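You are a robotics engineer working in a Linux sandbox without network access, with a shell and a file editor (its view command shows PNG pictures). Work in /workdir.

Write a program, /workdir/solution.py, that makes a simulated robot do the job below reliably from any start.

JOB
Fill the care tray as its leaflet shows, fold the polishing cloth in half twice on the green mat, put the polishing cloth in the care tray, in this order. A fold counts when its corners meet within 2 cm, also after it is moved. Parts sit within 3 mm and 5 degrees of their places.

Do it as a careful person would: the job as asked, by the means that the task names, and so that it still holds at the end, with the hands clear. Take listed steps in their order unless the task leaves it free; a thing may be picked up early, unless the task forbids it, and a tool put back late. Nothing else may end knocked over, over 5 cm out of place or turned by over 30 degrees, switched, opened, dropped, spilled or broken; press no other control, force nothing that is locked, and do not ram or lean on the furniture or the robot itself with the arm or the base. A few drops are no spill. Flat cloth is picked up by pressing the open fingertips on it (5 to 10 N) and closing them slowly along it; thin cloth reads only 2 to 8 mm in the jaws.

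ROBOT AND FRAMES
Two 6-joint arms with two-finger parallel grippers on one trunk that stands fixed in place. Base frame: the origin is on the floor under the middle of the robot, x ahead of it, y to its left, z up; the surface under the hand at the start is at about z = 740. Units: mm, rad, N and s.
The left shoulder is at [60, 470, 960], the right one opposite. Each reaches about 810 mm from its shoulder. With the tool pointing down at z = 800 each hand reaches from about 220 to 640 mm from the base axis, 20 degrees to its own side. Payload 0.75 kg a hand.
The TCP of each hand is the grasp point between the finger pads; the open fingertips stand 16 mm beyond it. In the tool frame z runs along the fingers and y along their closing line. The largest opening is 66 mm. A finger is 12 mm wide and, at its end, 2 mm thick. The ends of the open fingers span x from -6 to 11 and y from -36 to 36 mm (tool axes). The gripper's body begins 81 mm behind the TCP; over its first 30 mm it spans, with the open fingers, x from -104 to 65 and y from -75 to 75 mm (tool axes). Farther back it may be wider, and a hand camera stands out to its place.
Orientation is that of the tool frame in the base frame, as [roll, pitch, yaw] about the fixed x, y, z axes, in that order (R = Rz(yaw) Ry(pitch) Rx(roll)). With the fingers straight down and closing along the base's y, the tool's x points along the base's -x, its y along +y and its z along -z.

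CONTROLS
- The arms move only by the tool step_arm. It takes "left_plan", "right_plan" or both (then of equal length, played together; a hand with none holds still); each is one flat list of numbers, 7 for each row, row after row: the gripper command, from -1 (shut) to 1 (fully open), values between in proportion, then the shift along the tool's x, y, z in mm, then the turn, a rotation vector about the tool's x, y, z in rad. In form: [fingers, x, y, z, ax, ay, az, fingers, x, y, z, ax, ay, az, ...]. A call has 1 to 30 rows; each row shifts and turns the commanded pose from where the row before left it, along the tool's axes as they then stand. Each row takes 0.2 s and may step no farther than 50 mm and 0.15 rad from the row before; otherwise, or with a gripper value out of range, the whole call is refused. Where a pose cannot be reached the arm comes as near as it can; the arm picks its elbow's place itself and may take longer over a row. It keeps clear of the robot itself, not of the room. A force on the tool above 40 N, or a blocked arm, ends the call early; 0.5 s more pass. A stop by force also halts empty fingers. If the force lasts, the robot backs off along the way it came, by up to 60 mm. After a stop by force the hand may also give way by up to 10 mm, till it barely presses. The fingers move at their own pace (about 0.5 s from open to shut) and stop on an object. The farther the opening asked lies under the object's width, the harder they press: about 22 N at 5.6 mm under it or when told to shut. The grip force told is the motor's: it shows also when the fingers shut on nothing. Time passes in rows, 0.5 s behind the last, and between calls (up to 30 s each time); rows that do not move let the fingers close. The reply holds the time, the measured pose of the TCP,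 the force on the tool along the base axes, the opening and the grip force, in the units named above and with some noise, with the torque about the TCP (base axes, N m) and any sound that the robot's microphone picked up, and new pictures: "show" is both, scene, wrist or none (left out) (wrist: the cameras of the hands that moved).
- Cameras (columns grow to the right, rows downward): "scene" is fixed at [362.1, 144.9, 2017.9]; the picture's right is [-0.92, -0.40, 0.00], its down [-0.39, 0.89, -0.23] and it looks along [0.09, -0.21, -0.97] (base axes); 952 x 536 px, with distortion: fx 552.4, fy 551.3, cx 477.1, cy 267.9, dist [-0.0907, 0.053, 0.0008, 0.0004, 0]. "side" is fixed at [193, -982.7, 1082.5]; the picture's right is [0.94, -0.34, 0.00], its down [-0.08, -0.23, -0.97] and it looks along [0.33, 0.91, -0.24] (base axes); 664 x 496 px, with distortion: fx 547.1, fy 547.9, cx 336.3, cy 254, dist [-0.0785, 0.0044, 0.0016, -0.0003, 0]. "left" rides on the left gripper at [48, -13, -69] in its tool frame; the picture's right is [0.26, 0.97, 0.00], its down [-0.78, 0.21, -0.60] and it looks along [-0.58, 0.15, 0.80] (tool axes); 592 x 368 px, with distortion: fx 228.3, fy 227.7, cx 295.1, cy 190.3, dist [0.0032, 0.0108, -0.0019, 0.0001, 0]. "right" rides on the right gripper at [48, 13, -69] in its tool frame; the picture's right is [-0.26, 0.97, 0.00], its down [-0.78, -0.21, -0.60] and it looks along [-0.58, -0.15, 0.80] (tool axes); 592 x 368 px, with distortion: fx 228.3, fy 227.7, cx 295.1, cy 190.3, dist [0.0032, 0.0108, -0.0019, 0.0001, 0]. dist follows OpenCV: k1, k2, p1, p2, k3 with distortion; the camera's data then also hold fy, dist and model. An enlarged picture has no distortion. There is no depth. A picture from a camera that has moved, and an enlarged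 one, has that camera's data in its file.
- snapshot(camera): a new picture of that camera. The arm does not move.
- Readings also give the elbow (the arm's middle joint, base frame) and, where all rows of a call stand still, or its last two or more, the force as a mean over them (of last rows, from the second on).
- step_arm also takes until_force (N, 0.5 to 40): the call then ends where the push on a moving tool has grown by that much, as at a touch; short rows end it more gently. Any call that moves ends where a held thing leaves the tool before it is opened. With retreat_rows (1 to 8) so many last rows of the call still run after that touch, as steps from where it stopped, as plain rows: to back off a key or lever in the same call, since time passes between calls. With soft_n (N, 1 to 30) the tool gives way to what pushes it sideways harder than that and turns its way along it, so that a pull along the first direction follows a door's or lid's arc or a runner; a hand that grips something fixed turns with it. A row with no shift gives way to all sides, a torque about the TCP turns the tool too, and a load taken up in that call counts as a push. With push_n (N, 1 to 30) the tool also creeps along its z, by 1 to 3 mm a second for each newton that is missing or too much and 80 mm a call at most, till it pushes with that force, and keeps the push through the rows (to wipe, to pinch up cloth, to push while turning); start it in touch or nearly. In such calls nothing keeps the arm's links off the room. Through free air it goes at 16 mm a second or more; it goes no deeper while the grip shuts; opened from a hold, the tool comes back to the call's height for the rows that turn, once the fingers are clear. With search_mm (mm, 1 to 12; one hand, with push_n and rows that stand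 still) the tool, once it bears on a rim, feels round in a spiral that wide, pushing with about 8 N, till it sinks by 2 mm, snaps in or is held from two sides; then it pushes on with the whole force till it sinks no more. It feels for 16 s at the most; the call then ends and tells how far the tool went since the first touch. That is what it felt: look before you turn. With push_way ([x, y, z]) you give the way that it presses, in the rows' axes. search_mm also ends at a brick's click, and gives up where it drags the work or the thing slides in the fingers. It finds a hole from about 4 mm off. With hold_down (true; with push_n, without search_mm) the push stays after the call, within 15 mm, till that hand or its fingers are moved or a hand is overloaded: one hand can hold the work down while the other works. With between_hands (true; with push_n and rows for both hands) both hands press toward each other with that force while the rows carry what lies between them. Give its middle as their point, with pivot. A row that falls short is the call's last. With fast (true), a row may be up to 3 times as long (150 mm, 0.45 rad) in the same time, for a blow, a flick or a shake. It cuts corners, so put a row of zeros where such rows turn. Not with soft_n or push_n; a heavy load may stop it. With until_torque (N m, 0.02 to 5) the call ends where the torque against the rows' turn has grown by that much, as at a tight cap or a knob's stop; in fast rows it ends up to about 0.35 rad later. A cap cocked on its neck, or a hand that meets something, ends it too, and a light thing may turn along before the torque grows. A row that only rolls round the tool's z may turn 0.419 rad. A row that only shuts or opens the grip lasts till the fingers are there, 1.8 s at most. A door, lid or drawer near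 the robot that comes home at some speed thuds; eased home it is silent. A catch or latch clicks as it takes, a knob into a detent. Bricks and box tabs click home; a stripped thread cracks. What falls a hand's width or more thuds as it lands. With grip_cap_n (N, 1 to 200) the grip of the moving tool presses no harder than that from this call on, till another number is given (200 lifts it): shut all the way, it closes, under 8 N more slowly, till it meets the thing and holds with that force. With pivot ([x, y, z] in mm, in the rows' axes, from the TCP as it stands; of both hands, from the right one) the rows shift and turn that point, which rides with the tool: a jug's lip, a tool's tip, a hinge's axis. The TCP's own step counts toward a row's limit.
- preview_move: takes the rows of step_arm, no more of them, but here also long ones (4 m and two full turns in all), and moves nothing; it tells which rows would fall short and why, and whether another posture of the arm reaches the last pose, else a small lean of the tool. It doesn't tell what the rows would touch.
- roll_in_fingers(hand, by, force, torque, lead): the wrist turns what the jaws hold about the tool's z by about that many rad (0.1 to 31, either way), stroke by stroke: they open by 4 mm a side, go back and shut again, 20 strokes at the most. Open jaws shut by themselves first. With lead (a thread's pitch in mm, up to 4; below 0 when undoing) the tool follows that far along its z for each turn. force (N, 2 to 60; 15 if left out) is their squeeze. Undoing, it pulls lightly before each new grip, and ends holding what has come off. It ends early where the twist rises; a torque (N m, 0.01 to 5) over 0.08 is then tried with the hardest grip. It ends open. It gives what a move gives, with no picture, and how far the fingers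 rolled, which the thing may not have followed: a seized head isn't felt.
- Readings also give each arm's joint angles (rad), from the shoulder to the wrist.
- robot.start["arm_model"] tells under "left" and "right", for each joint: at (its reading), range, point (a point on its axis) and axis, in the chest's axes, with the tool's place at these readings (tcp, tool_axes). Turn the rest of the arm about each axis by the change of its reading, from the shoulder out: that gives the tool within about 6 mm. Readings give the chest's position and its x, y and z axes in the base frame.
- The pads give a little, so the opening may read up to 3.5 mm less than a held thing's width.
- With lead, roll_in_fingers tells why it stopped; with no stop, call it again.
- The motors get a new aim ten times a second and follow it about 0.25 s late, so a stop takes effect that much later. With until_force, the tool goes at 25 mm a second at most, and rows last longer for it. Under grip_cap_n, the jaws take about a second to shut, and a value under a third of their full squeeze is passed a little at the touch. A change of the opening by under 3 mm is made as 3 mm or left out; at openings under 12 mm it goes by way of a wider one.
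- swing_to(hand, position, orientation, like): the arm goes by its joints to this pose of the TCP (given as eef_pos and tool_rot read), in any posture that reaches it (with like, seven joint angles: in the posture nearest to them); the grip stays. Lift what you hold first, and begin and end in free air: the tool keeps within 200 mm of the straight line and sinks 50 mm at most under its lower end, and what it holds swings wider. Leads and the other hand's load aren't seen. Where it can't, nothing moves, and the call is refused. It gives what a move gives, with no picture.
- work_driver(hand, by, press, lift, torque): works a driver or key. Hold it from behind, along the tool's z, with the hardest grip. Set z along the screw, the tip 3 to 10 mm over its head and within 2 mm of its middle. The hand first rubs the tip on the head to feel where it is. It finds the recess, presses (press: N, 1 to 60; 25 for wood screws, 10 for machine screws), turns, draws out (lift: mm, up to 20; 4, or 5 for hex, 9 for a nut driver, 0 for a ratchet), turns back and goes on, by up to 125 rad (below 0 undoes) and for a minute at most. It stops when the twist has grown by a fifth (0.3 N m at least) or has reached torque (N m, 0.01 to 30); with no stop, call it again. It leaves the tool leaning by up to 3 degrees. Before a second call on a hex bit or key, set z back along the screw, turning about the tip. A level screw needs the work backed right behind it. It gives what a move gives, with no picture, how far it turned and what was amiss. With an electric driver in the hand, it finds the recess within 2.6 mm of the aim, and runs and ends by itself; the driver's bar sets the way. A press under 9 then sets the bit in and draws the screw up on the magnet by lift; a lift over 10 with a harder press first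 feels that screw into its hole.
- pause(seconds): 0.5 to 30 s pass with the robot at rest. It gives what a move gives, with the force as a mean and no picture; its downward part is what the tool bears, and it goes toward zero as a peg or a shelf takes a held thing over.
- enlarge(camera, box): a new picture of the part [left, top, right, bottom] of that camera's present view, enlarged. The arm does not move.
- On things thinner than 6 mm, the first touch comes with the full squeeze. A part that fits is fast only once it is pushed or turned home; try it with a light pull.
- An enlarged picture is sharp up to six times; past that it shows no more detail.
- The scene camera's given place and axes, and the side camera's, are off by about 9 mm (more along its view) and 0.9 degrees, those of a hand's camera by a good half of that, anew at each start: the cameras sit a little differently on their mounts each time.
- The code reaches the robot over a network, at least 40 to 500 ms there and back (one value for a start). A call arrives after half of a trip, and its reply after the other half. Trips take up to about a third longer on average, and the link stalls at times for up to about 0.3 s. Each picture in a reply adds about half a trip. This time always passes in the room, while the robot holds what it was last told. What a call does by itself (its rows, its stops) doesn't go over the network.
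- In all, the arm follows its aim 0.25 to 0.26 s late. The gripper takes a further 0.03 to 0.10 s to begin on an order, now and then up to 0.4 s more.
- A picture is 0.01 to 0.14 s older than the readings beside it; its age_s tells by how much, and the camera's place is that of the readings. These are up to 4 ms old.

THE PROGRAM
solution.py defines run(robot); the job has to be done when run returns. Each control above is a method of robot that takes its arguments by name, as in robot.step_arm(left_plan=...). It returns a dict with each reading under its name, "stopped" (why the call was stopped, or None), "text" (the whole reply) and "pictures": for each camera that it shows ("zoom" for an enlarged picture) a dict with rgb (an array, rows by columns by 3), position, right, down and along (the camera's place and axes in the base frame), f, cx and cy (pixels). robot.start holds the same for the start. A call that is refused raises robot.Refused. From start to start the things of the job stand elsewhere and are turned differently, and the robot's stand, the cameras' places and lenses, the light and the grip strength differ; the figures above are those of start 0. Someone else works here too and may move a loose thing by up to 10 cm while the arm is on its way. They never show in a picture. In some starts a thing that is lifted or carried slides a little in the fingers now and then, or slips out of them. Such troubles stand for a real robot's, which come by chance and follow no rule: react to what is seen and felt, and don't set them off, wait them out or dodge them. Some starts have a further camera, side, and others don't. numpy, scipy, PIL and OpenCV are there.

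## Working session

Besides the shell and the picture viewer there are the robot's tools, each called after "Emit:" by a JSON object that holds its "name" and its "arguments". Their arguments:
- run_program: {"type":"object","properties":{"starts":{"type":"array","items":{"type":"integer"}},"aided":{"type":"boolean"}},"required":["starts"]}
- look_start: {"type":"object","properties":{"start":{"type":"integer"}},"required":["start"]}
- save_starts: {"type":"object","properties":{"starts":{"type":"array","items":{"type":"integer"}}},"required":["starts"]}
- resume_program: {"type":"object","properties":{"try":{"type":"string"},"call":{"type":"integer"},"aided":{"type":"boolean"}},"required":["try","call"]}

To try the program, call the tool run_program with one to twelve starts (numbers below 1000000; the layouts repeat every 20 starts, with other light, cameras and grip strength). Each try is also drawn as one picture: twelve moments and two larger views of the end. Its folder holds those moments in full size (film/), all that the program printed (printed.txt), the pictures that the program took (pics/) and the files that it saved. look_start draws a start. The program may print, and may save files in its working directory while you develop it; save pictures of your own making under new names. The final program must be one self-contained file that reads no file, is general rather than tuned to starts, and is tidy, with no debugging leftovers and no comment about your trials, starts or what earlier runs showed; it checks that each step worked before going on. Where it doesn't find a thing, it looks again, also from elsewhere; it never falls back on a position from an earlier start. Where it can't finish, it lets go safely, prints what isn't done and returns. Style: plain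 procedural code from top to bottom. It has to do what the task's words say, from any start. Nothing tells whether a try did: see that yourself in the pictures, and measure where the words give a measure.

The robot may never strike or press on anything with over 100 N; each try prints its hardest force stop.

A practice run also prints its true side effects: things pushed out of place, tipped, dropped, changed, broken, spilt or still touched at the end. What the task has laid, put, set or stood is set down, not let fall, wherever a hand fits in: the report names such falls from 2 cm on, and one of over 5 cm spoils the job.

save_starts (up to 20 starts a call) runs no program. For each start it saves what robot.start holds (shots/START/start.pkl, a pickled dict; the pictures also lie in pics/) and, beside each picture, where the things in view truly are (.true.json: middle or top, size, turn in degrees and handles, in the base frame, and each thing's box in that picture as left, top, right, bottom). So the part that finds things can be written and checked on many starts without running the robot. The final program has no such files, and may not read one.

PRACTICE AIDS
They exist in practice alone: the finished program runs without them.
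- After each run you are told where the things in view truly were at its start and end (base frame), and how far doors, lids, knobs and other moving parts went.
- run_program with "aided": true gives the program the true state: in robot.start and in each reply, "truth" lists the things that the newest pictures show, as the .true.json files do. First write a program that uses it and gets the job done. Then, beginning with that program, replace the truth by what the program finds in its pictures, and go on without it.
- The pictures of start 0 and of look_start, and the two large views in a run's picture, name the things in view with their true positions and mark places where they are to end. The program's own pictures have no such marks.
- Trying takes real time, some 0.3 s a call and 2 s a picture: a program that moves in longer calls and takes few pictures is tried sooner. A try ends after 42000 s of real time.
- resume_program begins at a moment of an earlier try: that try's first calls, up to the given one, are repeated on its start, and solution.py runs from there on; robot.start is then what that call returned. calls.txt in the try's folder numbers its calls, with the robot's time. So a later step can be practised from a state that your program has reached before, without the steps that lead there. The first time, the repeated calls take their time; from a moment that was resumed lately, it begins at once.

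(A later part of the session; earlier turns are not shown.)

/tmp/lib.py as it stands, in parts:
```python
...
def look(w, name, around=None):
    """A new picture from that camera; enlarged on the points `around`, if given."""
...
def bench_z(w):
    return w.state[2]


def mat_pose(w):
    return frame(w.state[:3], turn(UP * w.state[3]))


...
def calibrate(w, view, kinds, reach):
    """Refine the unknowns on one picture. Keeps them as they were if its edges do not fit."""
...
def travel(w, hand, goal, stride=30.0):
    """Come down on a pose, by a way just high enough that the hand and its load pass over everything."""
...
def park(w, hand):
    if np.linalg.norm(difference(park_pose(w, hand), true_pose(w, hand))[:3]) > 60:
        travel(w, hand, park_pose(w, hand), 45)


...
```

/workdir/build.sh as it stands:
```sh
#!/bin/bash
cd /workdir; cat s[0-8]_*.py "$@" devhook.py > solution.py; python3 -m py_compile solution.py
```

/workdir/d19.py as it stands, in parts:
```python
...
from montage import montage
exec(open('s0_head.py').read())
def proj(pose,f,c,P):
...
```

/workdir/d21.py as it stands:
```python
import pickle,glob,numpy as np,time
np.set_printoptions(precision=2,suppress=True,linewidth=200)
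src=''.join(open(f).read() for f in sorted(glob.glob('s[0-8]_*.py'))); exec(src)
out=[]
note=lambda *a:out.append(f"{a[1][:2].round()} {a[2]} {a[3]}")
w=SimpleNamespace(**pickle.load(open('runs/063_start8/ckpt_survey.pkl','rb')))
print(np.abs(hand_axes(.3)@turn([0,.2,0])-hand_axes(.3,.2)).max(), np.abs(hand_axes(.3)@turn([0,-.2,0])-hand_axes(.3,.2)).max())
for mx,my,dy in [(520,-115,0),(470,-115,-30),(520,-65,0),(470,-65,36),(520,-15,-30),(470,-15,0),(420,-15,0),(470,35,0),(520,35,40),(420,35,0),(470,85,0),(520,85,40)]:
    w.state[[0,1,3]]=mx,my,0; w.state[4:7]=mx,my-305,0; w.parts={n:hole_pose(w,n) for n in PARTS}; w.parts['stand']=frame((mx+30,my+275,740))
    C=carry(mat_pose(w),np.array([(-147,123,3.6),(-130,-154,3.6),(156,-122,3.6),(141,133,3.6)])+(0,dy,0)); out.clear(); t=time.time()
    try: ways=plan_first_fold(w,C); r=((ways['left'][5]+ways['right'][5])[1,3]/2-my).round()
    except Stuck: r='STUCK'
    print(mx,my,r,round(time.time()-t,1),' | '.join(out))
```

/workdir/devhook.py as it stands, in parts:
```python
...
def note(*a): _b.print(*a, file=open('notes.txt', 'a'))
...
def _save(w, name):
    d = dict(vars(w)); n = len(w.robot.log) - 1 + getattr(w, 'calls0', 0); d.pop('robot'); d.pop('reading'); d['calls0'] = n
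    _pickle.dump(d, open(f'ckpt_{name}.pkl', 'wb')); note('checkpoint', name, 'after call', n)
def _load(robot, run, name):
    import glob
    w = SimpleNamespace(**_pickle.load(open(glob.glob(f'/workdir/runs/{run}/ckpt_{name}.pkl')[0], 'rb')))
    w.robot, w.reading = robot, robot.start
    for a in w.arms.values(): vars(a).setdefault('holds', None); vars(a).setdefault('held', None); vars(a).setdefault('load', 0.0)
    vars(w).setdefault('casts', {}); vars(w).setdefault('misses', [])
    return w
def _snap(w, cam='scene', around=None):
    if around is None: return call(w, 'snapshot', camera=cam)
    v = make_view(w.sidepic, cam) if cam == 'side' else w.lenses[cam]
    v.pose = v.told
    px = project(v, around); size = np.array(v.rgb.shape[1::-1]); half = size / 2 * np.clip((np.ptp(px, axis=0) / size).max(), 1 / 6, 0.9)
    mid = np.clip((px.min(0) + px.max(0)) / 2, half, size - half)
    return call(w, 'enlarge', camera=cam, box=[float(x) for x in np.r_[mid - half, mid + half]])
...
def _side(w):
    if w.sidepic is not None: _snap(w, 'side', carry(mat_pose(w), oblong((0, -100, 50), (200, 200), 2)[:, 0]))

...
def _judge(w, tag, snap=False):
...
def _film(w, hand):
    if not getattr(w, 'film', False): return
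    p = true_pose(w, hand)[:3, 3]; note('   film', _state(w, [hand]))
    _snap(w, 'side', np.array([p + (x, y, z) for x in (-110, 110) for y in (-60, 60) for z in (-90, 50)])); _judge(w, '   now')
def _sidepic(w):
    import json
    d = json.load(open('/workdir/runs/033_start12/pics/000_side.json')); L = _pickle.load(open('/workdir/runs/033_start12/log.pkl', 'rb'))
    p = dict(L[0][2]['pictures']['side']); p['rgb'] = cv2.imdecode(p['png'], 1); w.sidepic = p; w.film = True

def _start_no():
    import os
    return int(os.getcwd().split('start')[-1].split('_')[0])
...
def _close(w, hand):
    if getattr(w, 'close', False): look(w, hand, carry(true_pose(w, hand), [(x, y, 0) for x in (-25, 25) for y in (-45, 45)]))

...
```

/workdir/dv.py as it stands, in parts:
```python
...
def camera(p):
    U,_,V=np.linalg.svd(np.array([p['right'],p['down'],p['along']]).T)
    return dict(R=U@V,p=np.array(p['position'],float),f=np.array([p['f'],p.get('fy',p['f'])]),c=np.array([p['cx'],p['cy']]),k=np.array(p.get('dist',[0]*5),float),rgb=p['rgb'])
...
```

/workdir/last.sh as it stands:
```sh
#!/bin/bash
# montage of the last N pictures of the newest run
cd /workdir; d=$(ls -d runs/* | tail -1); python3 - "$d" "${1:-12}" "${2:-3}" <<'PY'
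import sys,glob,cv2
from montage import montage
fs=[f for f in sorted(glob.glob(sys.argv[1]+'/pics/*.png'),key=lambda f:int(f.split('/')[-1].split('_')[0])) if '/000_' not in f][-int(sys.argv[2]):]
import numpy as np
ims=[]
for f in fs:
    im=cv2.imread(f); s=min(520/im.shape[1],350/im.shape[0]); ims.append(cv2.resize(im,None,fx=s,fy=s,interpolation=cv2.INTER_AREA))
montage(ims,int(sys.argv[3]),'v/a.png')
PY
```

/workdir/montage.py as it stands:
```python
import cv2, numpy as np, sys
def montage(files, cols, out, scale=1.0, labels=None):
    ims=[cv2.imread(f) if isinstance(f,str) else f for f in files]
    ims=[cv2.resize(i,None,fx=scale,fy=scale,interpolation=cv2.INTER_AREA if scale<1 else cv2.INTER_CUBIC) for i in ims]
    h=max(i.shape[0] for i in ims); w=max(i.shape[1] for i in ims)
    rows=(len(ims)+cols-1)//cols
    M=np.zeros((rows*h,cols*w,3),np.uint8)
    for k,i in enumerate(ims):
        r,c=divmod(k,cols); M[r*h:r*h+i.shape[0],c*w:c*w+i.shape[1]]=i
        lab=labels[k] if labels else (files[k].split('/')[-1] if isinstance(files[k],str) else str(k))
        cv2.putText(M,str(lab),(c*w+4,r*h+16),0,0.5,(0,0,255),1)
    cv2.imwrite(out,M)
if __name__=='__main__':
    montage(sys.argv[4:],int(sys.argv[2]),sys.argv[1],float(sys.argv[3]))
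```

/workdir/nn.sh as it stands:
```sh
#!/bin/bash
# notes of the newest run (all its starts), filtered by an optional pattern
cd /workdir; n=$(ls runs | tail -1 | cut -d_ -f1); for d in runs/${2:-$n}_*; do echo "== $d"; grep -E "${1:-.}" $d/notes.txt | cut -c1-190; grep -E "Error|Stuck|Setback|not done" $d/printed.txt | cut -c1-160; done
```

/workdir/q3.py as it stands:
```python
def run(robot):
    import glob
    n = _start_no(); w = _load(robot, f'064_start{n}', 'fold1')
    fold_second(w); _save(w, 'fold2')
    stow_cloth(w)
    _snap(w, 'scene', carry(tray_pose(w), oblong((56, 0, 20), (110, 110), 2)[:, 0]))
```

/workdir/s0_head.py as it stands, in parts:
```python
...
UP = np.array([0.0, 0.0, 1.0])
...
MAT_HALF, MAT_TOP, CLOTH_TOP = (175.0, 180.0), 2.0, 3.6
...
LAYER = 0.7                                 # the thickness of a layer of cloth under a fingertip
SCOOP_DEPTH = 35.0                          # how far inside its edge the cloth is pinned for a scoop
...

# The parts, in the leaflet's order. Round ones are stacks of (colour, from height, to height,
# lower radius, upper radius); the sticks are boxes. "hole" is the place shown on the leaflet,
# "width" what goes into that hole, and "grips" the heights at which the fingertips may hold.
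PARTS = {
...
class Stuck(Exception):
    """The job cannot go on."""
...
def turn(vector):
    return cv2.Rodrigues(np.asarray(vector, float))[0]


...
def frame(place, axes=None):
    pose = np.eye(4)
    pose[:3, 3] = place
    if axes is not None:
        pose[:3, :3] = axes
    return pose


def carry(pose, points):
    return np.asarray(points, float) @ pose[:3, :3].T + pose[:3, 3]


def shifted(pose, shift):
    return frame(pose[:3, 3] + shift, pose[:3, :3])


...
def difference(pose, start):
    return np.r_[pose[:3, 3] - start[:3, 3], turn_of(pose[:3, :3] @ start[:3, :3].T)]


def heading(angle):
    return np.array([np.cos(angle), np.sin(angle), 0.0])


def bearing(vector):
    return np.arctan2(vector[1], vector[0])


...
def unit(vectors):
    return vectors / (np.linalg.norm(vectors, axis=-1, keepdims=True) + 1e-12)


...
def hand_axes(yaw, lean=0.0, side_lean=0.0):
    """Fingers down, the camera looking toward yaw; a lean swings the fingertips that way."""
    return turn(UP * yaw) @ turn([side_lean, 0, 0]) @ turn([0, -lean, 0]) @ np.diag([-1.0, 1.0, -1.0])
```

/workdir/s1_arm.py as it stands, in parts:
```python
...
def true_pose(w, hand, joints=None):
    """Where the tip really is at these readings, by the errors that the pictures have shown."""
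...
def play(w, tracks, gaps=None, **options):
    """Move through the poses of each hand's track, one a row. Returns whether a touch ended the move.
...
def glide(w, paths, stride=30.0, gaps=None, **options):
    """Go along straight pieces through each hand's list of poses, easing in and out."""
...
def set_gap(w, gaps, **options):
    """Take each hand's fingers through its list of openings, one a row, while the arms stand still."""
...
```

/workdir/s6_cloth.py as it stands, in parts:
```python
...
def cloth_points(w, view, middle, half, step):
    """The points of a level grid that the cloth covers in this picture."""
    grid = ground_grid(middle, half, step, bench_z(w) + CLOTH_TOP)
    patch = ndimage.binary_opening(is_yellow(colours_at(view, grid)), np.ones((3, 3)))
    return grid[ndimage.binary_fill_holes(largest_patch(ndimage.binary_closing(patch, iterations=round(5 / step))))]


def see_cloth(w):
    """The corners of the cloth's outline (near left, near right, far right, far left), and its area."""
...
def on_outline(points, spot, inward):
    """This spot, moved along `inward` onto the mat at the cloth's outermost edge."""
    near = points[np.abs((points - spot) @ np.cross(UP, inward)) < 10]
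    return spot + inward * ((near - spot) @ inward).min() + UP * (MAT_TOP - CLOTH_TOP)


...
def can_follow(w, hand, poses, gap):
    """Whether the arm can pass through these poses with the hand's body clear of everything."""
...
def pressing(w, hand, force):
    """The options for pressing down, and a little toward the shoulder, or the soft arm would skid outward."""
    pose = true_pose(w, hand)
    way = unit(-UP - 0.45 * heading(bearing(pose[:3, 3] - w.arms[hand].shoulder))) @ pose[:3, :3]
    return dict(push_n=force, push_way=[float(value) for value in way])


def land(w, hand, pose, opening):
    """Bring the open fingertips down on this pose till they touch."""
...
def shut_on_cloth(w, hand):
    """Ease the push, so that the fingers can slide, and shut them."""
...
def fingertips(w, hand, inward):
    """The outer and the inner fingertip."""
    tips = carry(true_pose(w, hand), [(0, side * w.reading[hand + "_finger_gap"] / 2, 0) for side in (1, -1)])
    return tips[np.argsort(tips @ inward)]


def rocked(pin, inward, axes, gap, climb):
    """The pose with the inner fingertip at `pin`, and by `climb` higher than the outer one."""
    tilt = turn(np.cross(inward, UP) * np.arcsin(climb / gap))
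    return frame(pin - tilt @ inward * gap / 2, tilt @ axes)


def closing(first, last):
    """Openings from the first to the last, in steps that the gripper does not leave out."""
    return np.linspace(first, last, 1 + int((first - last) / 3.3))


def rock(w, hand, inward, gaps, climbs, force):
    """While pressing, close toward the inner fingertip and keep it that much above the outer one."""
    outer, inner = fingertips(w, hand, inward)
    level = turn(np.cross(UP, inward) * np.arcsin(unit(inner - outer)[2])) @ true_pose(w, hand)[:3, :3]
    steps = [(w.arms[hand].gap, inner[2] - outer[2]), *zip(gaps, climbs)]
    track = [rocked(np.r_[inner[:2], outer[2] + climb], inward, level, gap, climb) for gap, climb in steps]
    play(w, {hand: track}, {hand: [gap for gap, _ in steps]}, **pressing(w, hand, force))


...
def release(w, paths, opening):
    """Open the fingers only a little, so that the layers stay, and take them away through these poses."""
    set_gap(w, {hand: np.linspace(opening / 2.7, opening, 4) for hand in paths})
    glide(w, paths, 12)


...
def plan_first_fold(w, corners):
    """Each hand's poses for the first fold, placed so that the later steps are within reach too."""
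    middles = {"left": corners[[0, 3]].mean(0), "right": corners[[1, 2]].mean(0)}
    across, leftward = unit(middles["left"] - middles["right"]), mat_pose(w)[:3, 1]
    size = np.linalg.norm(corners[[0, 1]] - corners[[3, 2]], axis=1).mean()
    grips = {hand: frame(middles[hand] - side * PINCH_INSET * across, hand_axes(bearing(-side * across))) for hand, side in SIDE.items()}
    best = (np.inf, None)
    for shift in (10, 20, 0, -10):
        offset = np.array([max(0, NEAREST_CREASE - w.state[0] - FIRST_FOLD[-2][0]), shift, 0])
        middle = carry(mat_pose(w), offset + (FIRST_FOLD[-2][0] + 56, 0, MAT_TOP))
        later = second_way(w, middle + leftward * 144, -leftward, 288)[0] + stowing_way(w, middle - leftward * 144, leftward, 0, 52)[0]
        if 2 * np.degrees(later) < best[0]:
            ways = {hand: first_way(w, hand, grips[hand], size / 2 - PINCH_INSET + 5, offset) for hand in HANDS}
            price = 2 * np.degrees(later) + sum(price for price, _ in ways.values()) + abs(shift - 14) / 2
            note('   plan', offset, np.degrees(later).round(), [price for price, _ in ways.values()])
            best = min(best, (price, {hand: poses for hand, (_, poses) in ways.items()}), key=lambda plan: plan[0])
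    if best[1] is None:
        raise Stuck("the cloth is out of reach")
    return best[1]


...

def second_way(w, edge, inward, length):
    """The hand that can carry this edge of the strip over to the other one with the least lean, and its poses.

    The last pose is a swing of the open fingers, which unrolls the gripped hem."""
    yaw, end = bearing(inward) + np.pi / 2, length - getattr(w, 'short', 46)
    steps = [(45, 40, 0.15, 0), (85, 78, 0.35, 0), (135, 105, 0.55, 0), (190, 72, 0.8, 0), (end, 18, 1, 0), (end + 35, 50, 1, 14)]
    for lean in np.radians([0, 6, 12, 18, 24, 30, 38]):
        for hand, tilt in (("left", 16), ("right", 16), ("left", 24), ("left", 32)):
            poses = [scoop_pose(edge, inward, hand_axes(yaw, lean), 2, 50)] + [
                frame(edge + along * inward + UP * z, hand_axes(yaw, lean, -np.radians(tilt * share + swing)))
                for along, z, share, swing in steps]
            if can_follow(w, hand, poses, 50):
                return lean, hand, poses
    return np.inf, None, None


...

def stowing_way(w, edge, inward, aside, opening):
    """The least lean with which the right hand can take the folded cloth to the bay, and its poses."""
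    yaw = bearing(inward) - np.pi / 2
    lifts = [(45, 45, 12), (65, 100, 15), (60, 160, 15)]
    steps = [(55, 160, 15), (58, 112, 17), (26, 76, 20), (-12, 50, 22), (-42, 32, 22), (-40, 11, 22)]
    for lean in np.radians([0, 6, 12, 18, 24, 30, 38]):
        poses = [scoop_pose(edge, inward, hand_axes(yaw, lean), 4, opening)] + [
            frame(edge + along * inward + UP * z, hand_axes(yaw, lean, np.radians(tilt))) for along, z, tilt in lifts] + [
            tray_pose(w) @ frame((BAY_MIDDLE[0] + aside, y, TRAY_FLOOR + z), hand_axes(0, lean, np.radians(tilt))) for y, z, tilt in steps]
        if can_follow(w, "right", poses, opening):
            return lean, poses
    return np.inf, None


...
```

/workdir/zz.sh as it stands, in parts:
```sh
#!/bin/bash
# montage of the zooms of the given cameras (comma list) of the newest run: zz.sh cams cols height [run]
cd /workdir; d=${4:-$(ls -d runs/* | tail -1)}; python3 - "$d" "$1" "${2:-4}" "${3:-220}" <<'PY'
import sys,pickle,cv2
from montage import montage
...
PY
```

View /workdir/v/a.png

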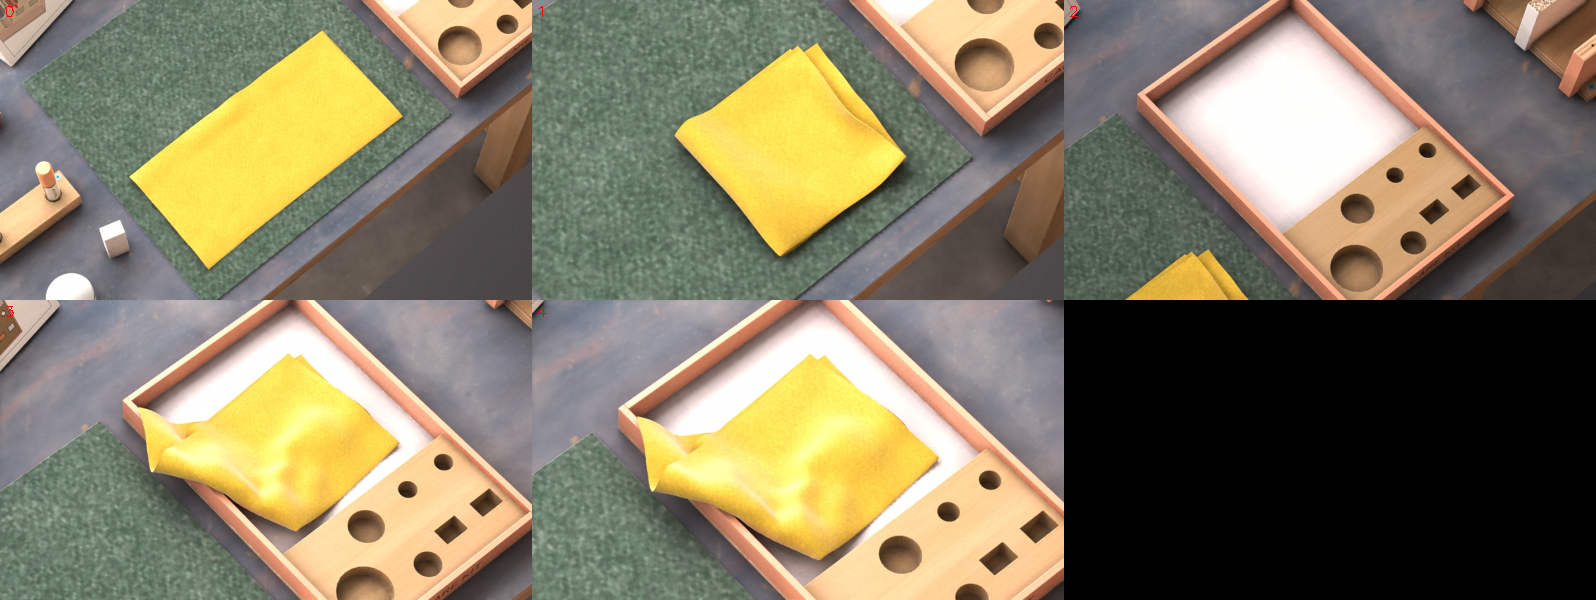

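```bash
cd /workdir; for r in 060 061 062 063; do for d in runs/${r}_*; do echo "== $d"; awk '/^carry|FOLD2/{p=1} p' $d/notes.txt | grep -vE "cloth|film|now|checkpoint|hull|pat" | cut -c1-130; done; done | head -120
```

```text
== runs/060_start12
FOLD2 worst 9 from FR: NR [-1, -3, -1] NL [0, 4, 4] FL [-2, -5, 2] top 758.0
TRIAL A
   jog thick 2.7 [ 8.7 44.3] [0.  5.6] 12.7
   swept [27.1 42.3] [0.2 3.1] 15.3
   unpinned [30.8 43.6] [0.5 5.4] 5.6
   shut 9.4 23
   peek 9.4 14 edge [384.9, -143.5, 741.6] [0.025, 1.0, -0.0]
FOLD2 worst 10 from FR: NR [-3, 2, -1] NL [5, 4, 5] FL [1, 0, 2] top 768.0
TRIAL C
   jog thick 3.1 [ 9.9 49.8] [0.  5.4] 4.2
   swept [32.2 48.9] [1.5 4.4] 17.5
   unpinned [34.7 50.1] [2.2 7.5] 9.9
   shut 4.0 23
   peek 4.0 31 edge [380.3, -151.5, 741.6] [0.042, 0.999, -0.0]
FOLD2 worst 20 from FR: NR [5, 19, 0] NL [7, 6, 3] FL [3, -1, 2] top 760.0
TRIAL A14
   jog thick 2.3 [10.2 45.1] [0.  5.4] 2.5
   swept [27.1 41.6] [0.4 3.2] 1.4
   unpinned [28.2 41.6] [0.5 5.6] 7.4
   weak 8.3 9.9
   shut 7.9 12
   peek 7.9 49 edge [376.6, -178.6, 741.6] [0.063, 0.998, -0.0]
FOLD2 worst 32 from FR: NR [28, 8, 0] NL [27, -7, 16] FL [25, -11, 13] top 763.0
TRIAL B14
   jog thick 4.7 [-2.1 48.8] [0.  4.8] 10.9
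   !! 61 stopped in row 15 (right hand): the force on the tool passed its limit at 44 N (the readings are from after th
FOLD2 worst 29 from FR: NR [21, 12, 2] NL [25, -3, 15] FL [22, -8, 13] top 762.0
TRIAL C
   !! 68 stopped in row 6 (right hand): the force on the tool passed its limit at 43 N (the readings are from after the
FOLD2 worst 29 from FR: NR [21, 12, 2] NL [25, -3, 15] FL [22, -8, 13] top 762.0
TRIAL A14
   !! 74 stopped in row 5 (right hand): the force on the tool passed its limit at 51 N (the readings are from after the
FOLD2 worst 29 from FR: NR [21, 12, 2] NL [25, -3, 15] FL [22, -8, 13] top 762.0
== runs/061_start12
FOLD2 worst 9 from FR: NR [-1, -3, -1] NL [0, 4, 4] FL [-2, -5, 2] top 758.0
carry: 0.5 lean 0.0
   jog thick 2.7 [ 4.4 39.6] [0.  5.3] 7.7
   swept [25.  38.4] [0.1 2.9] 13.5
   unpinned [26.1 38.5] [0.4 5.2] 12.1
   shut 8.6 22
   peek 7.6 19
   over 7.6
BAY worst 17 from FR: NR [-5, -4, -1] NL [6, 7, 5] FL [4, 1, 2] top 768.0
== runs/062_start12
FOLD2 worst 10 from FR: NR [-1, -3, -2] NL [-3, 0, 6] FL [-5, -9, 2] top 762.0
carry: 0.5 lean 0.0
   jog thick 2.9 [ 3.2 38.1] [0. 5.] 9.8
   swept [24.1 37.8] [0.3 2.9] 14.4
   unpinned [24.8 37.6] [0.5 5.5] 8.1
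   weak 6.1 8.6
   shut 4.3 23
   peek 3.6 23
   over 3.6
BAY worst 10 from FR: NR [-4, 0, -2] NL [-2, -4, 4] FL [-3, -9, 2] top 764.0
== runs/063_start0
== runs/063_start1
FOLD2 worst 25 from FR: NR [-1, -5, -1] NL [-8, -12, 4] FL [-1, -25, 0] top 760.0
carry: 0.5 lean -0.0
   jog thick 3.1 [ 8.4 43.3] [0.  5.4] -0.2
   swept [25.4 37.8] [1.2 3.1] 5.5
   unpinned [27.6 39.2] [1.1 5.7] 4.8
   shut 4.0 32
   peek 3.0 32
   over 2.6
BAY worst 239 from FR: NR [-118, 177, 9] NL [11, -5, 5] FL [-1, -31, 3] top 792.0
== runs/063_start15
FOLD2 worst 12 from FR: NR [2, -1, -2] NL [-1, 4, 8] FL [-1, -2, 5] top 761.0
carry: 0.5 lean 8.0
   jog thick 2.5 [ 6.3 42.1] [0.  5.6] 8.1
   swept [22.5 35.8] [0.5 2.8] 2.5
   unpinned [22.4 34.7] [0.5 5.3] 9.9
   shut 9.5 33
   peek 9.5 33
   over 9.5
BAY worst 12 from FR: NR [1, 1, -1] NL [4, 8, 8] FL [3, 3, 5] top 771.0
== runs/063_start5
== runs/063_start7
FOLD2 worst 24 from FR: NR [-15, -13, 0] NL [-17, 2, 15] FL [-13, -19, 7] top 771.0
carry: 0.5 lean -0.0
   jog thick 2.7 [ 6.4 41.5] [0.  5.5] 2.4
   swept [24.3 37.8] [0.1 2.7] 15.3
   unpinned [25.9 38.5] [0.5 5.2] 10.5
   weak 4.5 7.6
   shut 3.9 31
   peek 3.9 31
   over 3.9
BAY worst 26 from FR: NR [-24, -10, 0] NL [-11, 1, 10] FL [-11, -17, 6] top 763.0
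== runs/063_start8
FOLD2 worst 10 from FR: NR [-2, -2, -1] NL [4, 3, 5] FL [2, -5, 3] top 760.0
carry: 0.5 lean 22.0
   jog thick 1.9 [ 4.  38.3] [0.  4.9] -0.5
   swept [21.4 34.2] [2.1 4.3] 0.8
   unpinned [20.6 33. ] [-0.1  4.7] 11.0
   shut 4.0 10
   peek 3.7 10
   over 3.7
BAY worst 12 from FR: NR [-1, 4, -1] NL [9, 2, 5] FL [7, -2, 3] top 763.0
```

```bash
cd /workdir && grep -n "^def scoop_way" -A48 old_s6_062.txt
```

```text
106:def scoop_way(edge, inward, axes, layers):
107-    """The first and the last pose of a scoop at this point of the cloth's edge."""
108-    pin = edge + inward * (JOG[0] - 8) + UP * LAYER * layers
109-    return [rocked(pin, inward, axes, JOG[0], LAYER * layers - 2.5), rocked(pin + UP * 2.5, inward, axes, SWEEP[-1], LAYER * layers + 2.5)]
110-
111-
112-def scoop(w, hand, first, inward, layers):
113-    """Take all layers at their edge.
114-
115-    The outer fingertip slides along the mat and pushes them even. Then the inner one pins them,
116-    so that they rise into a ridge, and comes off again before the fingers shut on that."""
117-    land(w, hand, first, JOG[0])
118-    top = fingertips(w, hand, inward)[1, 2] - 0.2
119-    floor = top - LAYER * layers
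120-    u0 = fingertips(w, hand, inward)[0] @ inward
121-    where = lambda tag: note('  ', tag, (fingertips(w, hand, inward) @ inward - u0 - 8).round(1), (fingertips(w, hand, inward)[:, 2] - floor).round(1), w.reading[hand + '_force'][2]) or _close(w, hand)
122-    floor, inner = rock(w, hand, inward, [(JOG[0], floor, top)] + [(gap, floor, top + 2.5) for gap in JOG + JOG[-1:]], 3.0)
123-    where(f'jog thick {top - floor:.1f}')
124-    thick = LAYER * layers
125-    sweep, force = getattr(w, 'sweep', ([(gap, 0) for gap in SWEEP], 8.0))
126-    rock(w, hand, inward, [(JOG[-1], floor, floor + thick)] * 3 + [(gap, floor + up, floor + thick) for gap, up in sweep + sweep[-1:]], force)
127-    where('swept')
128-    rock(w, hand, inward, [(SWEEP[-1], floor, floor + thick + lift) for lift in (1.2, 2.5, 2.5)], 2.0)
129-    where('unpinned')
130-    shut_on_cloth(w, hand)
131-    _close(w, hand)
132-
133-
134-def peek_pose(edge, inward, axes):
135-    """The pose from which the hand's camera sees under the edge that the fingers hold."""
136-    return frame(edge + inward * 45 + UP * 40, turn(np.cross(inward, UP) * np.radians(28)) @ axes)
137-
138-
139-def lift_edge(w, hand, edge, inward, peek):
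140-    """Lift the scooped edge a little, and see that no layer has stayed on the mat."""
141-    grip = true_pose(w, hand)
142-    glide(w, {hand: [shifted(grip, UP * 15 + inward * 4)]}, 8)
143-    glide(w, {hand: [peek]}, 10)
144-    ahead = heading(w.state[3])
145-    view = look(w, hand, np.array([edge + inward * along + ahead * aside for along in (-15, 75) for aside in (-25, 70)]))
146-    note('   peek', w.reading[hand + '_finger_gap'], round(w.reading[hand + '_finger_force']))
147-    _peek(w, hand, edge, inward, view)
148-
149-
150-def release(w, hands, opening, back):
151-    """Open the fingers only a little, so that the layers stay, and draw them back along themselves."""
152-    set_gap(w, {hand: np.linspace(12, opening, 4) for hand in hands})
153-    glide(w, {hand: [shifted(true_pose(w, hand), back(true_pose(w, hand)))] for hand in hands}, 12)
154-
```

```bash
cd /workdir
cat > q7.py <<'EOF'
def run(robot):
    n = _start_no(); w = _load(robot, f'064_start{n}', 'fold1')
    corners, points = see_cloth(w)
    inward = unit(corners[2] - corners[3])
    edge = on_outline(points, corners[[0, 3]].mean(0), inward)
    lean, hand, poses = second_way(w, edge, inward, 288)
    def check(hand, pose, tag):
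        travel(w, hand, pose)
        before = true_pose(w, hand); st, sp = w.state.copy(), w.spread.copy()
        ok = calibrate(w, look(w, hand), ["mat"], 8)
        d = difference(true_pose(w, hand), before)
        note(tag, ok, d[:3], np.degrees(d[3:]), 'mat', (w.state - st)[:3])
        w.state, w.spread = st, sp
    check(hand, shifted(poses[0], UP * 50), 'over scoop')
    check(hand, poses[4], 'step 190')
    check(hand, shifted(poses[5], UP * 25), 'end')
    park(w, 'left')
    e2 = on_outline(points, corners[[1, 2]].mean(0), -inward)
    lean, poses = stowing_way(w, e2, -inward, 0, 50)
    check('right', shifted(poses[0], UP * 50), 'right scoop')
EOF
./build.sh q7.py
```

```text
(no output)
```

Emit:
{"name": "resume_program", "arguments": {"try": "064_start1", "call": 72, "aided": true}}

```text
start 1: the program ran to its end; ended at 184 s after 13 calls; force stops 0; side effects: none; picture: runs/067_start1/film.png
truly, at the start (base frame, mm): polish tin middle [390.0, 226.0, 758.0], turned -56.0 degrees; oil bottle middle [627.0, 172.0, 784.0], turned 140.0 degrees; wax brush middle [643.0, 236.0, 781.0], turned -105.0 degrees; beech touch up pen middle [500.0, 170.0, 792.0], turned -90.0 degrees; white touch up pen middle [500.0, 250.0, 792.0], turned -90.0 degrees; beech filler stick middle [301.0, 187.0, 770.0], turned 121.0 degrees; white filler stick middle [412.0, 150.0, 770.0], turned -106.0 degrees; polishing cloth middle [482.0, -29.0, 744.0], its own corners [[330.0, 98.0, 743.0], [348.0, -179.0, 743.0], [633.0, -147.0, 743.0], [618.0, 108.0, 743.0]], 94% lying open; green mat top [470.0, -65.0, 742.0], turned -90.0 degrees; care tray top [526.0, -370.0, 744.0], turned -90.0 degrees; small drawer box middle [570.0, 530.0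, 762.0], turned -90.0 degrees
truly, at the end (base frame, mm): polish tin middle [390.0, 226.0, 758.0], turned -56.0 degrees; oil bottle middle [627.0, 172.0, 784.0], turned 140.0 degrees; wax brush middle [643.0, 236.0, 781.0], turned -105.0 degrees; beech touch up pen middle [500.0, 170.0, 792.0], turned -90.0 degrees; white touch up pen middle [500.0, 250.0, 792.0], turned -90.0 degrees; beech filler stick middle [301.0, 187.0, 770.0], turned 121.0 degrees; white filler stick middle [412.0, 150.0, 770.0], turned -106.0 degrees; polishing cloth middle [403.0, -55.0, 743.0], its own corners [[470.0, 88.0, 743.0], [472.0, -200.0, 743.0], [472.0, -197.0, 746.0], [469.0, 89.0, 744.0]], 53% lying open; green mat top [470.0, -65.0, 742.0], turned -90.0 degrees; care tray top [526.0, -370.0, 744.0], turned -90.0 degrees; care tray middle [470.0, -370.0, 755.0], turned -90.0 degrees; small drawer box middle [570.0, 530.0, 762.0], turned -90.0 degrees; care kit leaflet middle [812.0, -70.0, 873.0], turned -76.0 degrees
cpu 0.8
```

```bash
cd /workdir && ./nn.sh; ./last.sh 4 2
```

```text
== runs/067_start1
   cloth [[-144, 152], [-142, -135], [2, -134], [-1, 154]] area 420
over scoop True [-0.06 -0.05 -0.02] [ 0.    0.01 -0.02] mat [-0.04  0.06  0.01]
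step 190 True [ 0.1  -0.37  0.91] [-0.1  -0.02 -0.  ] mat [-0.14  0.15  0.05]
end True [ 0.05 -0.37  0.74] [-0.05  0.01  0.02] mat [-0.17  0.2   0.03]
right scoop True [-0.04  0.   -0.55] [-0.09 -0.07 -0.14] mat [-0.03 -0.05  0.01]
```

```bash
cd /workdir && python3 - <<'EOF'
s=open('s6_cloth.py').read()
old=s[s.index("def rock(w"):s.index("def release")]
new='''def rock(w, hand, inward, floor, steps, force):
    """While pressing, close toward the inner fingertip, with the outer one at the height `floor`.

    A step gives the opening, how much higher the inner tip is, and how far it is aimed inward.
    Returns the heights of both tips."""
    outer, inner = fingertips(w, hand, inward)
    level = turn(np.cross(UP, inward) * np.arcsin(unit(inner - outer)[2])) @ true_pose(w, hand)[:3, :3]
    track = [rocked(np.r_[inner[:2], floor + climb] + inward * ahead, inward, level, gap, climb) for gap, climb, ahead in steps]
    play(w, {hand: track}, {hand: [step[0] for step in steps]}, **pressing(w, hand, force))
    return fingertips(w, hand, inward)[:, 2]


def scoop_pose(edge, inward, axes, layers, opening):
    """The pose in which a scoop at this point of the lowest layer's edge begins, with the inner fingertip down."""
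    return rocked(edge + inward * (SCOOP_DEPTH + 6) + UP * LAYER * layers, inward, axes, opening, LAYER * layers - 2.5)


def scoop(w, hand, first, inward, layers, opening):
    """Take all layers at their edge, and lift it a little.

    The inner fingertip feels how thick they are. The outer one slides along the mat and pushes them even.
    Then the inner one pins them, so that they rise into a ridge, and comes off before the fingers shut on that."""
    land(w, hand, first, opening)
    u0 = first[:3, 3] @ inward + opening / 2 - SCOOP_DEPTH - 6
    where = lambda tag: note('  ', tag, (fingertips(w, hand, inward) @ inward - u0).round(1), (fingertips(w, hand, inward)[:, 2] - bench_z(w) - MAT_TOP).round(1), w.reading[hand + '_force'][2]) or _close(w, hand)
    where('landed')
    set_gap(w, {hand: [opening] * 5}, **pressing(w, hand, 3.5))
    where('felt')
    top, thick = fingertips(w, hand, inward)[1, 2], LAYER * layers
    floor, _ = rock(w, hand, inward, top - thick, [(gap, thick + 3, 0) for gap in [*closing(opening, SCOOP_DEPTH), SCOOP_DEPTH]], 3.5)
    thick = np.clip(top - floor, 0.6 * thick, 1.6 * thick)
    where(f'jog {top - floor:.1f}')
    gaps = [SCOOP_DEPTH] * 2 + list(closing(SCOOP_DEPTH, 14.6)) + [14.6]
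    steps = [(gap, thick + np.interp(gap, (14.6, 18, 25), (2.5, 1.3, 0.4)), min(4, 1.5 * k)) for k, gap in enumerate(gaps)]
    rock(w, hand, inward, floor, steps, 8.0)
    where('swept')
    shut_on_cloth(w, hand)
    _close(w, hand)
    glide(w, {hand: [shifted(true_pose(w, hand), UP * 15 + inward * 4)]}, 8)
    note('   lifted', w.reading[hand + '_finger_gap'], round(w.reading[hand + '_finger_force']))


'''
s=s.replace(old,new).replace("getattr(w, 'short', 46)","getattr(w, 'short', 49)")
open('s6_cloth.py','w').write(s)
EOF
./build.sh q3.py
```

```text
(no output)
```

Emit:
{"name": "resume_program", "arguments": {"try": "064_start1", "call": 72, "aided": true}}

```text
start 1: the program ran to its end; ended at 257 s after 37 calls; force stops 0; side effects: none; picture: runs/068_start1/film.png
truly, at the start (base frame, mm): polish tin middle [390.0, 226.0, 758.0], turned -56.0 degrees; oil bottle middle [627.0, 172.0, 784.0], turned 140.0 degrees; wax brush middle [643.0, 236.0, 781.0], turned -105.0 degrees; beech touch up pen middle [500.0, 170.0, 792.0], turned -90.0 degrees; white touch up pen middle [500.0, 250.0, 792.0], turned -90.0 degrees; beech filler stick middle [301.0, 187.0, 770.0], turned 121.0 degrees; white filler stick middle [412.0, 150.0, 770.0], turned -106.0 degrees; polishing cloth middle [482.0, -29.0, 744.0], its own corners [[330.0, 98.0, 743.0], [348.0, -179.0, 743.0], [633.0, -147.0, 743.0], [618.0, 108.0, 743.0]], 94% lying open; green mat top [470.0, -65.0, 742.0], turned -90.0 degrees; care tray top [526.0, -370.0, 744.0], turned -90.0 degrees; small drawer box middle [570.0, 530.0, 762.0], turned -90.0 degrees
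truly, at the end (base frame, mm): polish tin middle [390.0, 226.0, 758.0], turned -56.0 degrees; oil bottle middle [627.0, 172.0, 784.0], turned 140.0 degrees; wax brush middle [643.0, 236.0, 781.0], turned -105.0 degrees; beech touch up pen middle [500.0, 170.0, 792.0], turned -90.0 degrees; white touch up pen middle [500.0, 250.0, 792.0], turned -90.0 degrees; beech filler stick middle [301.0, 187.0, 770.0], turned 121.0 degrees; white filler stick middle [412.0, 150.0, 770.0], turned -106.0 degrees; polishing cloth middle [517.0, -369.0, 749.0], its own corners [[586.0, -379.0, 756.0], [579.0, -434.0, 745.0], [585.0, -432.0, 748.0], [583.0, -391.0, 768.0]], 24% lying open; green mat top [470.0, -65.0, 742.0], turned -90.0 degrees; care tray top [526.0, -370.0, 744.0], turned -90.0 degrees; riser side middle [365.0, -680.0, 780.0], turned 90.0 degrees; riser divider middle [435.0, -680.0, 780.0], turned 90.0 degrees; riser side middle [505.0, -680.0, 780.0], turned 90.0 degrees; care tray middle [470.0, -370.0, 755.0], turned -90.0 degrees; small drawer box middle [570.0, 530.0, 762.0], turned -90.0 degrees
cpu 1.6
```

```bash
cd /workdir && ./nn.sh
```

```text
== runs/068_start1
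   cloth [[-144, 152], [-142, -135], [2, -134], [-1, 154]] area 420
FOLD1 gaps 2 4 [1, -1, -1] [0, -3, -3] top 748.0
fold 2: left lean 12.0 tilt -32.0 length 288
   landed [-8.3 42.2] [4.8 3.7] 1.3
   felt [-7.6 42.6] [4.2 3.4] 10.1
   jog 1.5 [ 7.8 42.9] [1.8 6. ] 1.9
   swept [24.5 40.4] [2.  6.4] 17.0
   weak 5.0 5.0
   shut 3.6 32
   lifted 3.6 32
   laid [-1. -1. -2.] 3.3
checkpoint fold2 after call 88
   cloth [[-142, -5], [-142, -131], [1, -132], [4, 1]] area 195
FOLD2 worst 58 from FR: NR [0, -5, -2] NL [-5, 51, 11] FL [-6, 47, 13] top 764.0
carry: lean 0.0 overhang -3.0
   landed [-8.5 41. ] [6.7 6.9] 5.3
   felt [-8.4 41.1] [6.8 7. ] 4.7
   jog 4.7 [ 4.1 38.9] [2.3 8.1] 14.4
   swept [27.6 40.6] [ 3.  10.2] 11.6
   weak 6.6 5.7
   shut 4.0 32
   lifted 3.6 32
   over 3.6
   cloth [[-27, -249], [-18, -375], [122, -362], [114, -235]] area 186
BAY worst 57 from FR: NR [-6, -2, -3] NL [1, 53, 8] FL [-2, 41, 20] top 768.0
   hull in bay [[-79.0, 61.0], [-70.0, -68.0], [65.0, -62.0], [61.0, 76.0]]
```

```bash
cd /workdir && ./zz.sh scene 3 330
```

```text
(no output)
```

View /workdir/v/a.png

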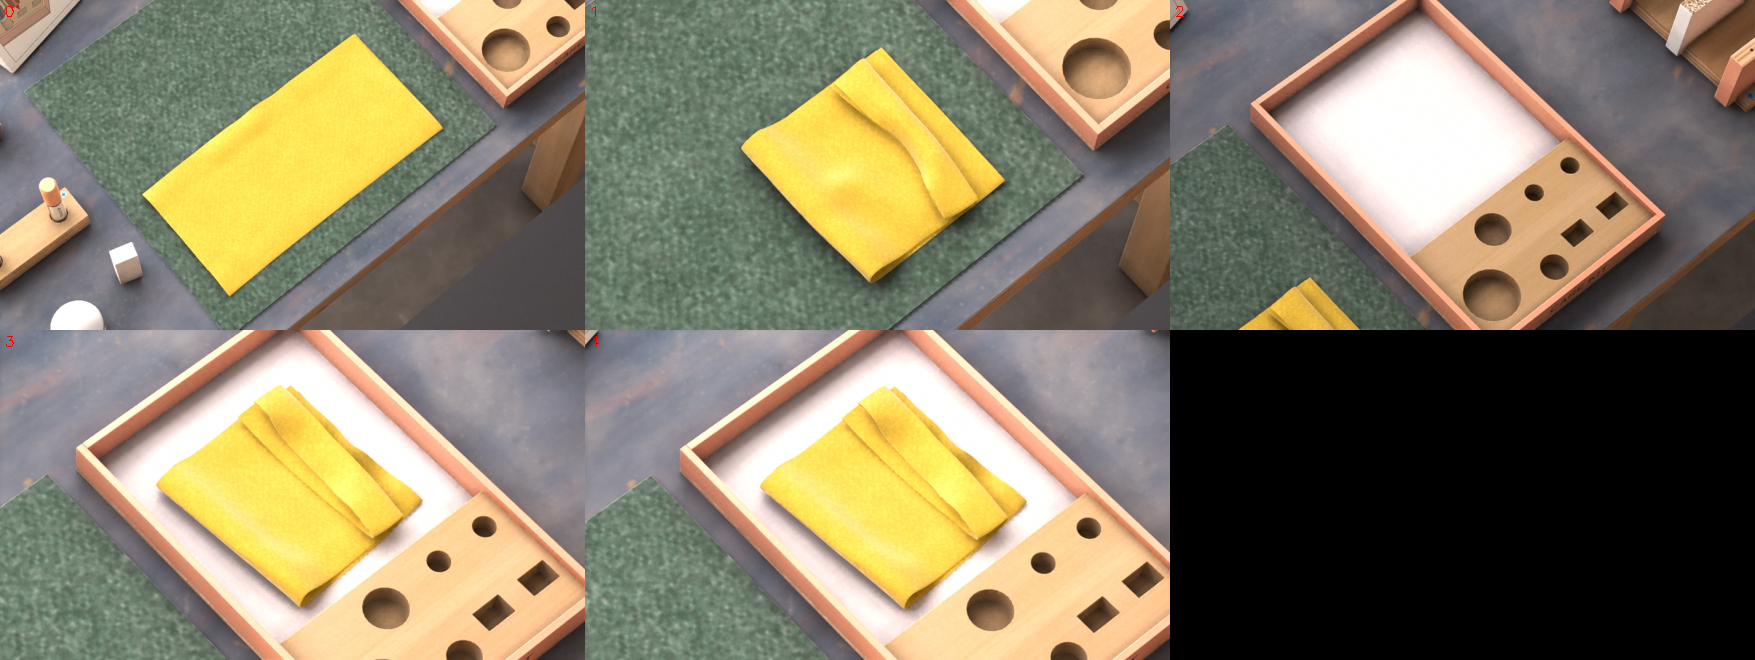

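```bash
cd /workdir && cp s6_cloth.py old_s6_068.txt
python3 - <<'EOF'
s=open('s6_cloth.py').read()
old=s[s.index("def second_way"):s.index("def stowing_way")]
new='''def second_way(w, edge, inward):
    """The least lean with which the right hand can drape the strip in two, and its poses."""
    yaw = bearing(inward) - np.pi / 2
    for lean in np.radians([0, 6, 12, 18, 24, 30, 38]):
        poses = [scoop_pose(edge, inward, hand_axes(yaw, lean), 2, 50), frame(edge + inward * 35 + UP * 80, hand_axes(yaw, lean, 0.2))] + [
            mat_pose(w) @ frame((SQUARE_X, y, z), hand_axes(0, lean, np.radians(tilt))) for y, z, tilt in SECOND_FOLD]
        if can_follow(w, "right", poses, 50):
            return lean, poses
    return np.inf, None


def see_lower_edge(w):
    """The middle of the strip's end that lies on the mat, and the way inward from it, from the right hand's camera."""
    points = cloth_points(w, look(w, "right"), carry(mat_pose(w), (SQUARE_X, -130, 0)), (110, 65), 1)
    local = carry(np.linalg.inv(mat_pose(w)), points)
    yaw = 0.0
    for _ in range(3):
        across, along = local @ heading(yaw), local @ heading(yaw + np.pi / 2)
        near_end = along < np.percentile(along, 1) + 30
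        middle = (across[near_end].min() + across[near_end].max()) / 2
        ends = [along[np.abs(across - middle - aside) < 12].min() for aside in (-50, 0, 50)]
        edge = heading(yaw) * middle + heading(yaw + np.pi / 2) * (ends[0] + ends[2]) / 2
        yaw += (ends[2] - ends[0]) / 100
    note('   lower edge', edge[:2].round(1), 'yaw', np.degrees(yaw).round(1), 'width', np.ptp(across[near_end]).round(), 'bow', (ends[1] - (ends[0] + ends[2]) / 2).round(1))
    return carry(mat_pose(w), edge + UP * MAT_TOP), heading(w.state[3] + yaw + np.pi / 2)


def fold_second(w):
    """Lift the strip by the middle of its right end, lay its other end down there, and bring the first back onto it."""
    corners, points = see_cloth(w)
    _judge(w, 'FOLD1')
    inward = unit(corners[3] - corners[2])
    edge = on_outline(points, corners[[1, 2]].mean(0), inward)
    lean, poses = second_way(w, edge, inward)
    if poses is None:
        raise Stuck("the folded cloth is out of reach")
    hand = "right"
    note('fold 2: lean', np.degrees(lean).round())
    scoop(w, hand, poses[0], inward, 2, 50)
    skid = (true_pose(w, hand) - poses[0])[:3, 3] @ np.cross(UP, inward) * np.cross(UP, inward)
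    note('   skid', skid.round(1))
    glide(w, {hand: poses[1:5]}, 15); _film(w, hand)
    glide(w, {hand: poses[5:8]}, 12); _film(w, hand)
    glide(w, {hand: poses[8:9]}, 12); _film(w, hand)
    w.lower_edge = edge, inward = see_lower_edge(w)
    axes = hand_axes(bearing(inward) - np.pi / 2, lean, np.radians(22))
    short = getattr(w, 'short', 42)
    poses = [frame(edge + skid + inward * (short + along) + UP * z, axes) for along, z in ((45, 62), (10, 30), (0, 14))]
    glide(w, {hand: poses}, 10)
    note('   laid', (true_pose(w, hand) - poses[-1])[:3, 3].round(), w.reading[hand + '_finger_gap'])
    _film(w, hand)
    release(w, {hand: [true_pose(w, hand) @ frame(UP * -60)]}, 32)


'''
s=s.replace(old,new)
s=s.replace("later = second_way(w, middle + leftward * 144, -leftward, 288)[0] + stowing_way(w, middle - leftward * 144, leftward, 0, 52)[0]","later = second_way(w, middle - leftward * 144, leftward)[0]")
open('s6_cloth.py','w').write(s)
h=open('s0_head.py').read()
h=h.replace("\n\n# The parts, in the leaflet's","""
SQUARE_X = -83.0                            # where on the mat the twice folded cloth is to lie
SECOND_FOLD = [(-120, 180, 10), (-140, 285, 10), (-165, 275, 10), (-110, 235, 15), (-45, 170, 22), (20, 108, 28), (-25, 100, 25),
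               (-100, 14, 22)]

# The parts, in the leaflet's""",1)
open('s0_head.py','w').write(h)
EOF
cat > q8.py <<'EOF'
def run(robot):
    n = _start_no(); w = _load(robot, f'047_start{n}', 'fold1')
    if n == 12: _sidepic(w)
    fold_second(w); _save(w, 'fold2')
    if n == 12: _side(w)
    see_cloth(w); _judge(w, 'FOLD2')
EOF
python3 - <<'EOF'
s=open('devhook.py').read()
s=s.replace("for x in (-110, 110) for y in (-60, 60) for z in (-90, 50)])); _judge(w, '   now')","for x in (-110, 110) for y in (-60, 60) for z in (min(-90, 730 - p[2]), 50)])); _snap(w, hand); _judge(w, '   now')")
open('devhook.py','w').write(s)
EOF
./build.sh q8.py; sed -i 's/a\[3\]}/a[3]}/' d21.py; python3 d21.py
```

```text
0.39733866159012243 0.0
520 -115 20.0 1.1 [ 0 10] 0.0 [24, 24] | [ 0 20] 0.0 [16, 24] | [0 0] 0.0 [32, 24] | [  0 -10] 0.0 [32, 24]
470 -115 10.0 0.8 [23. 10.] 0.0 [8, 24] | [23. 20.] 0.0 [8, 24] | [23.  0.] 0.0 [8, 24] | [ 23. -10.] 0.0 [16, 24]
520 -65 10.0 0.5 [ 0 10] 0.0 [0, 16] | [ 0 20] 0.0 [0, 16] | [0 0] 0.0 [0, 16] | [  0 -10] 0.0 [8, 24]
470 -65 10.0 0.4 [23. 10.] 0.0 [0, 16] | [23. 20.] 0.0 [0, 16] | [23.  0.] 0.0 [0, 16] | [ 23. -10.] 0.0 [0, 16]
520 -15 10.0 0.4 [ 0 10] 0.0 [8, 8] | [ 0 20] 0.0 [8, 8] | [0 0] 0.0 [8, 16] | [  0 -10] 0.0 [8, 16]
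470 -15 10.0 0.3 [23. 10.] 0.0 [8, 8] | [23. 20.] 0.0 [8, 8] | [23.  0.] 0.0 [8, 8] | [ 23. -10.] 0.0 [8, 16]
420 -15 20.0 0.7 [73. 10.] 0.0 [8, 16] | [73. 20.] 0.0 [8, 8] | [73.  0.] 0.0 [8, 24] | [ 73. -10.] 0.0 [8, 32]
470 35 10.0 0.5 [23. 10.] 0.0 [16, 8] | [23. 20.] 0.0 [16, 8] | [23.  0.] 0.0 [16, 8] | [ 23. -10.] 0.0 [16, 8]
520 35 10.0 0.6 [ 0 10] 0.0 [16, 8] | [ 0 20] 0.0 [16, 8] | [0 0] 0.0 [16, 16] | [  0 -10] 0.0 [16, 16]
420 35 20.0 1.0 [73. 10.] 0.0 [16, 16] | [73. 20.] 0.0 [16, 8] | [73.  0.] 0.0 [16, 24] | [ 73. -10.] 0.0 [16, 32]
470 85 10.0 0.7 [23. 10.] 0.0 [24, 8] | [23. 20.] 0.0 [24, 16] | [23.  0.] 0.0 [24, 8] | [ 23. -10.] 0.0 [16, 8]
520 85 10.0 1.4 [ 0 10] 12.0 [24, 40] | [ 0 20] 12.0 [24, 40] | [0 0] 12.0 [24, 40] | [  0 -10] 12.0 [24, 40]
```

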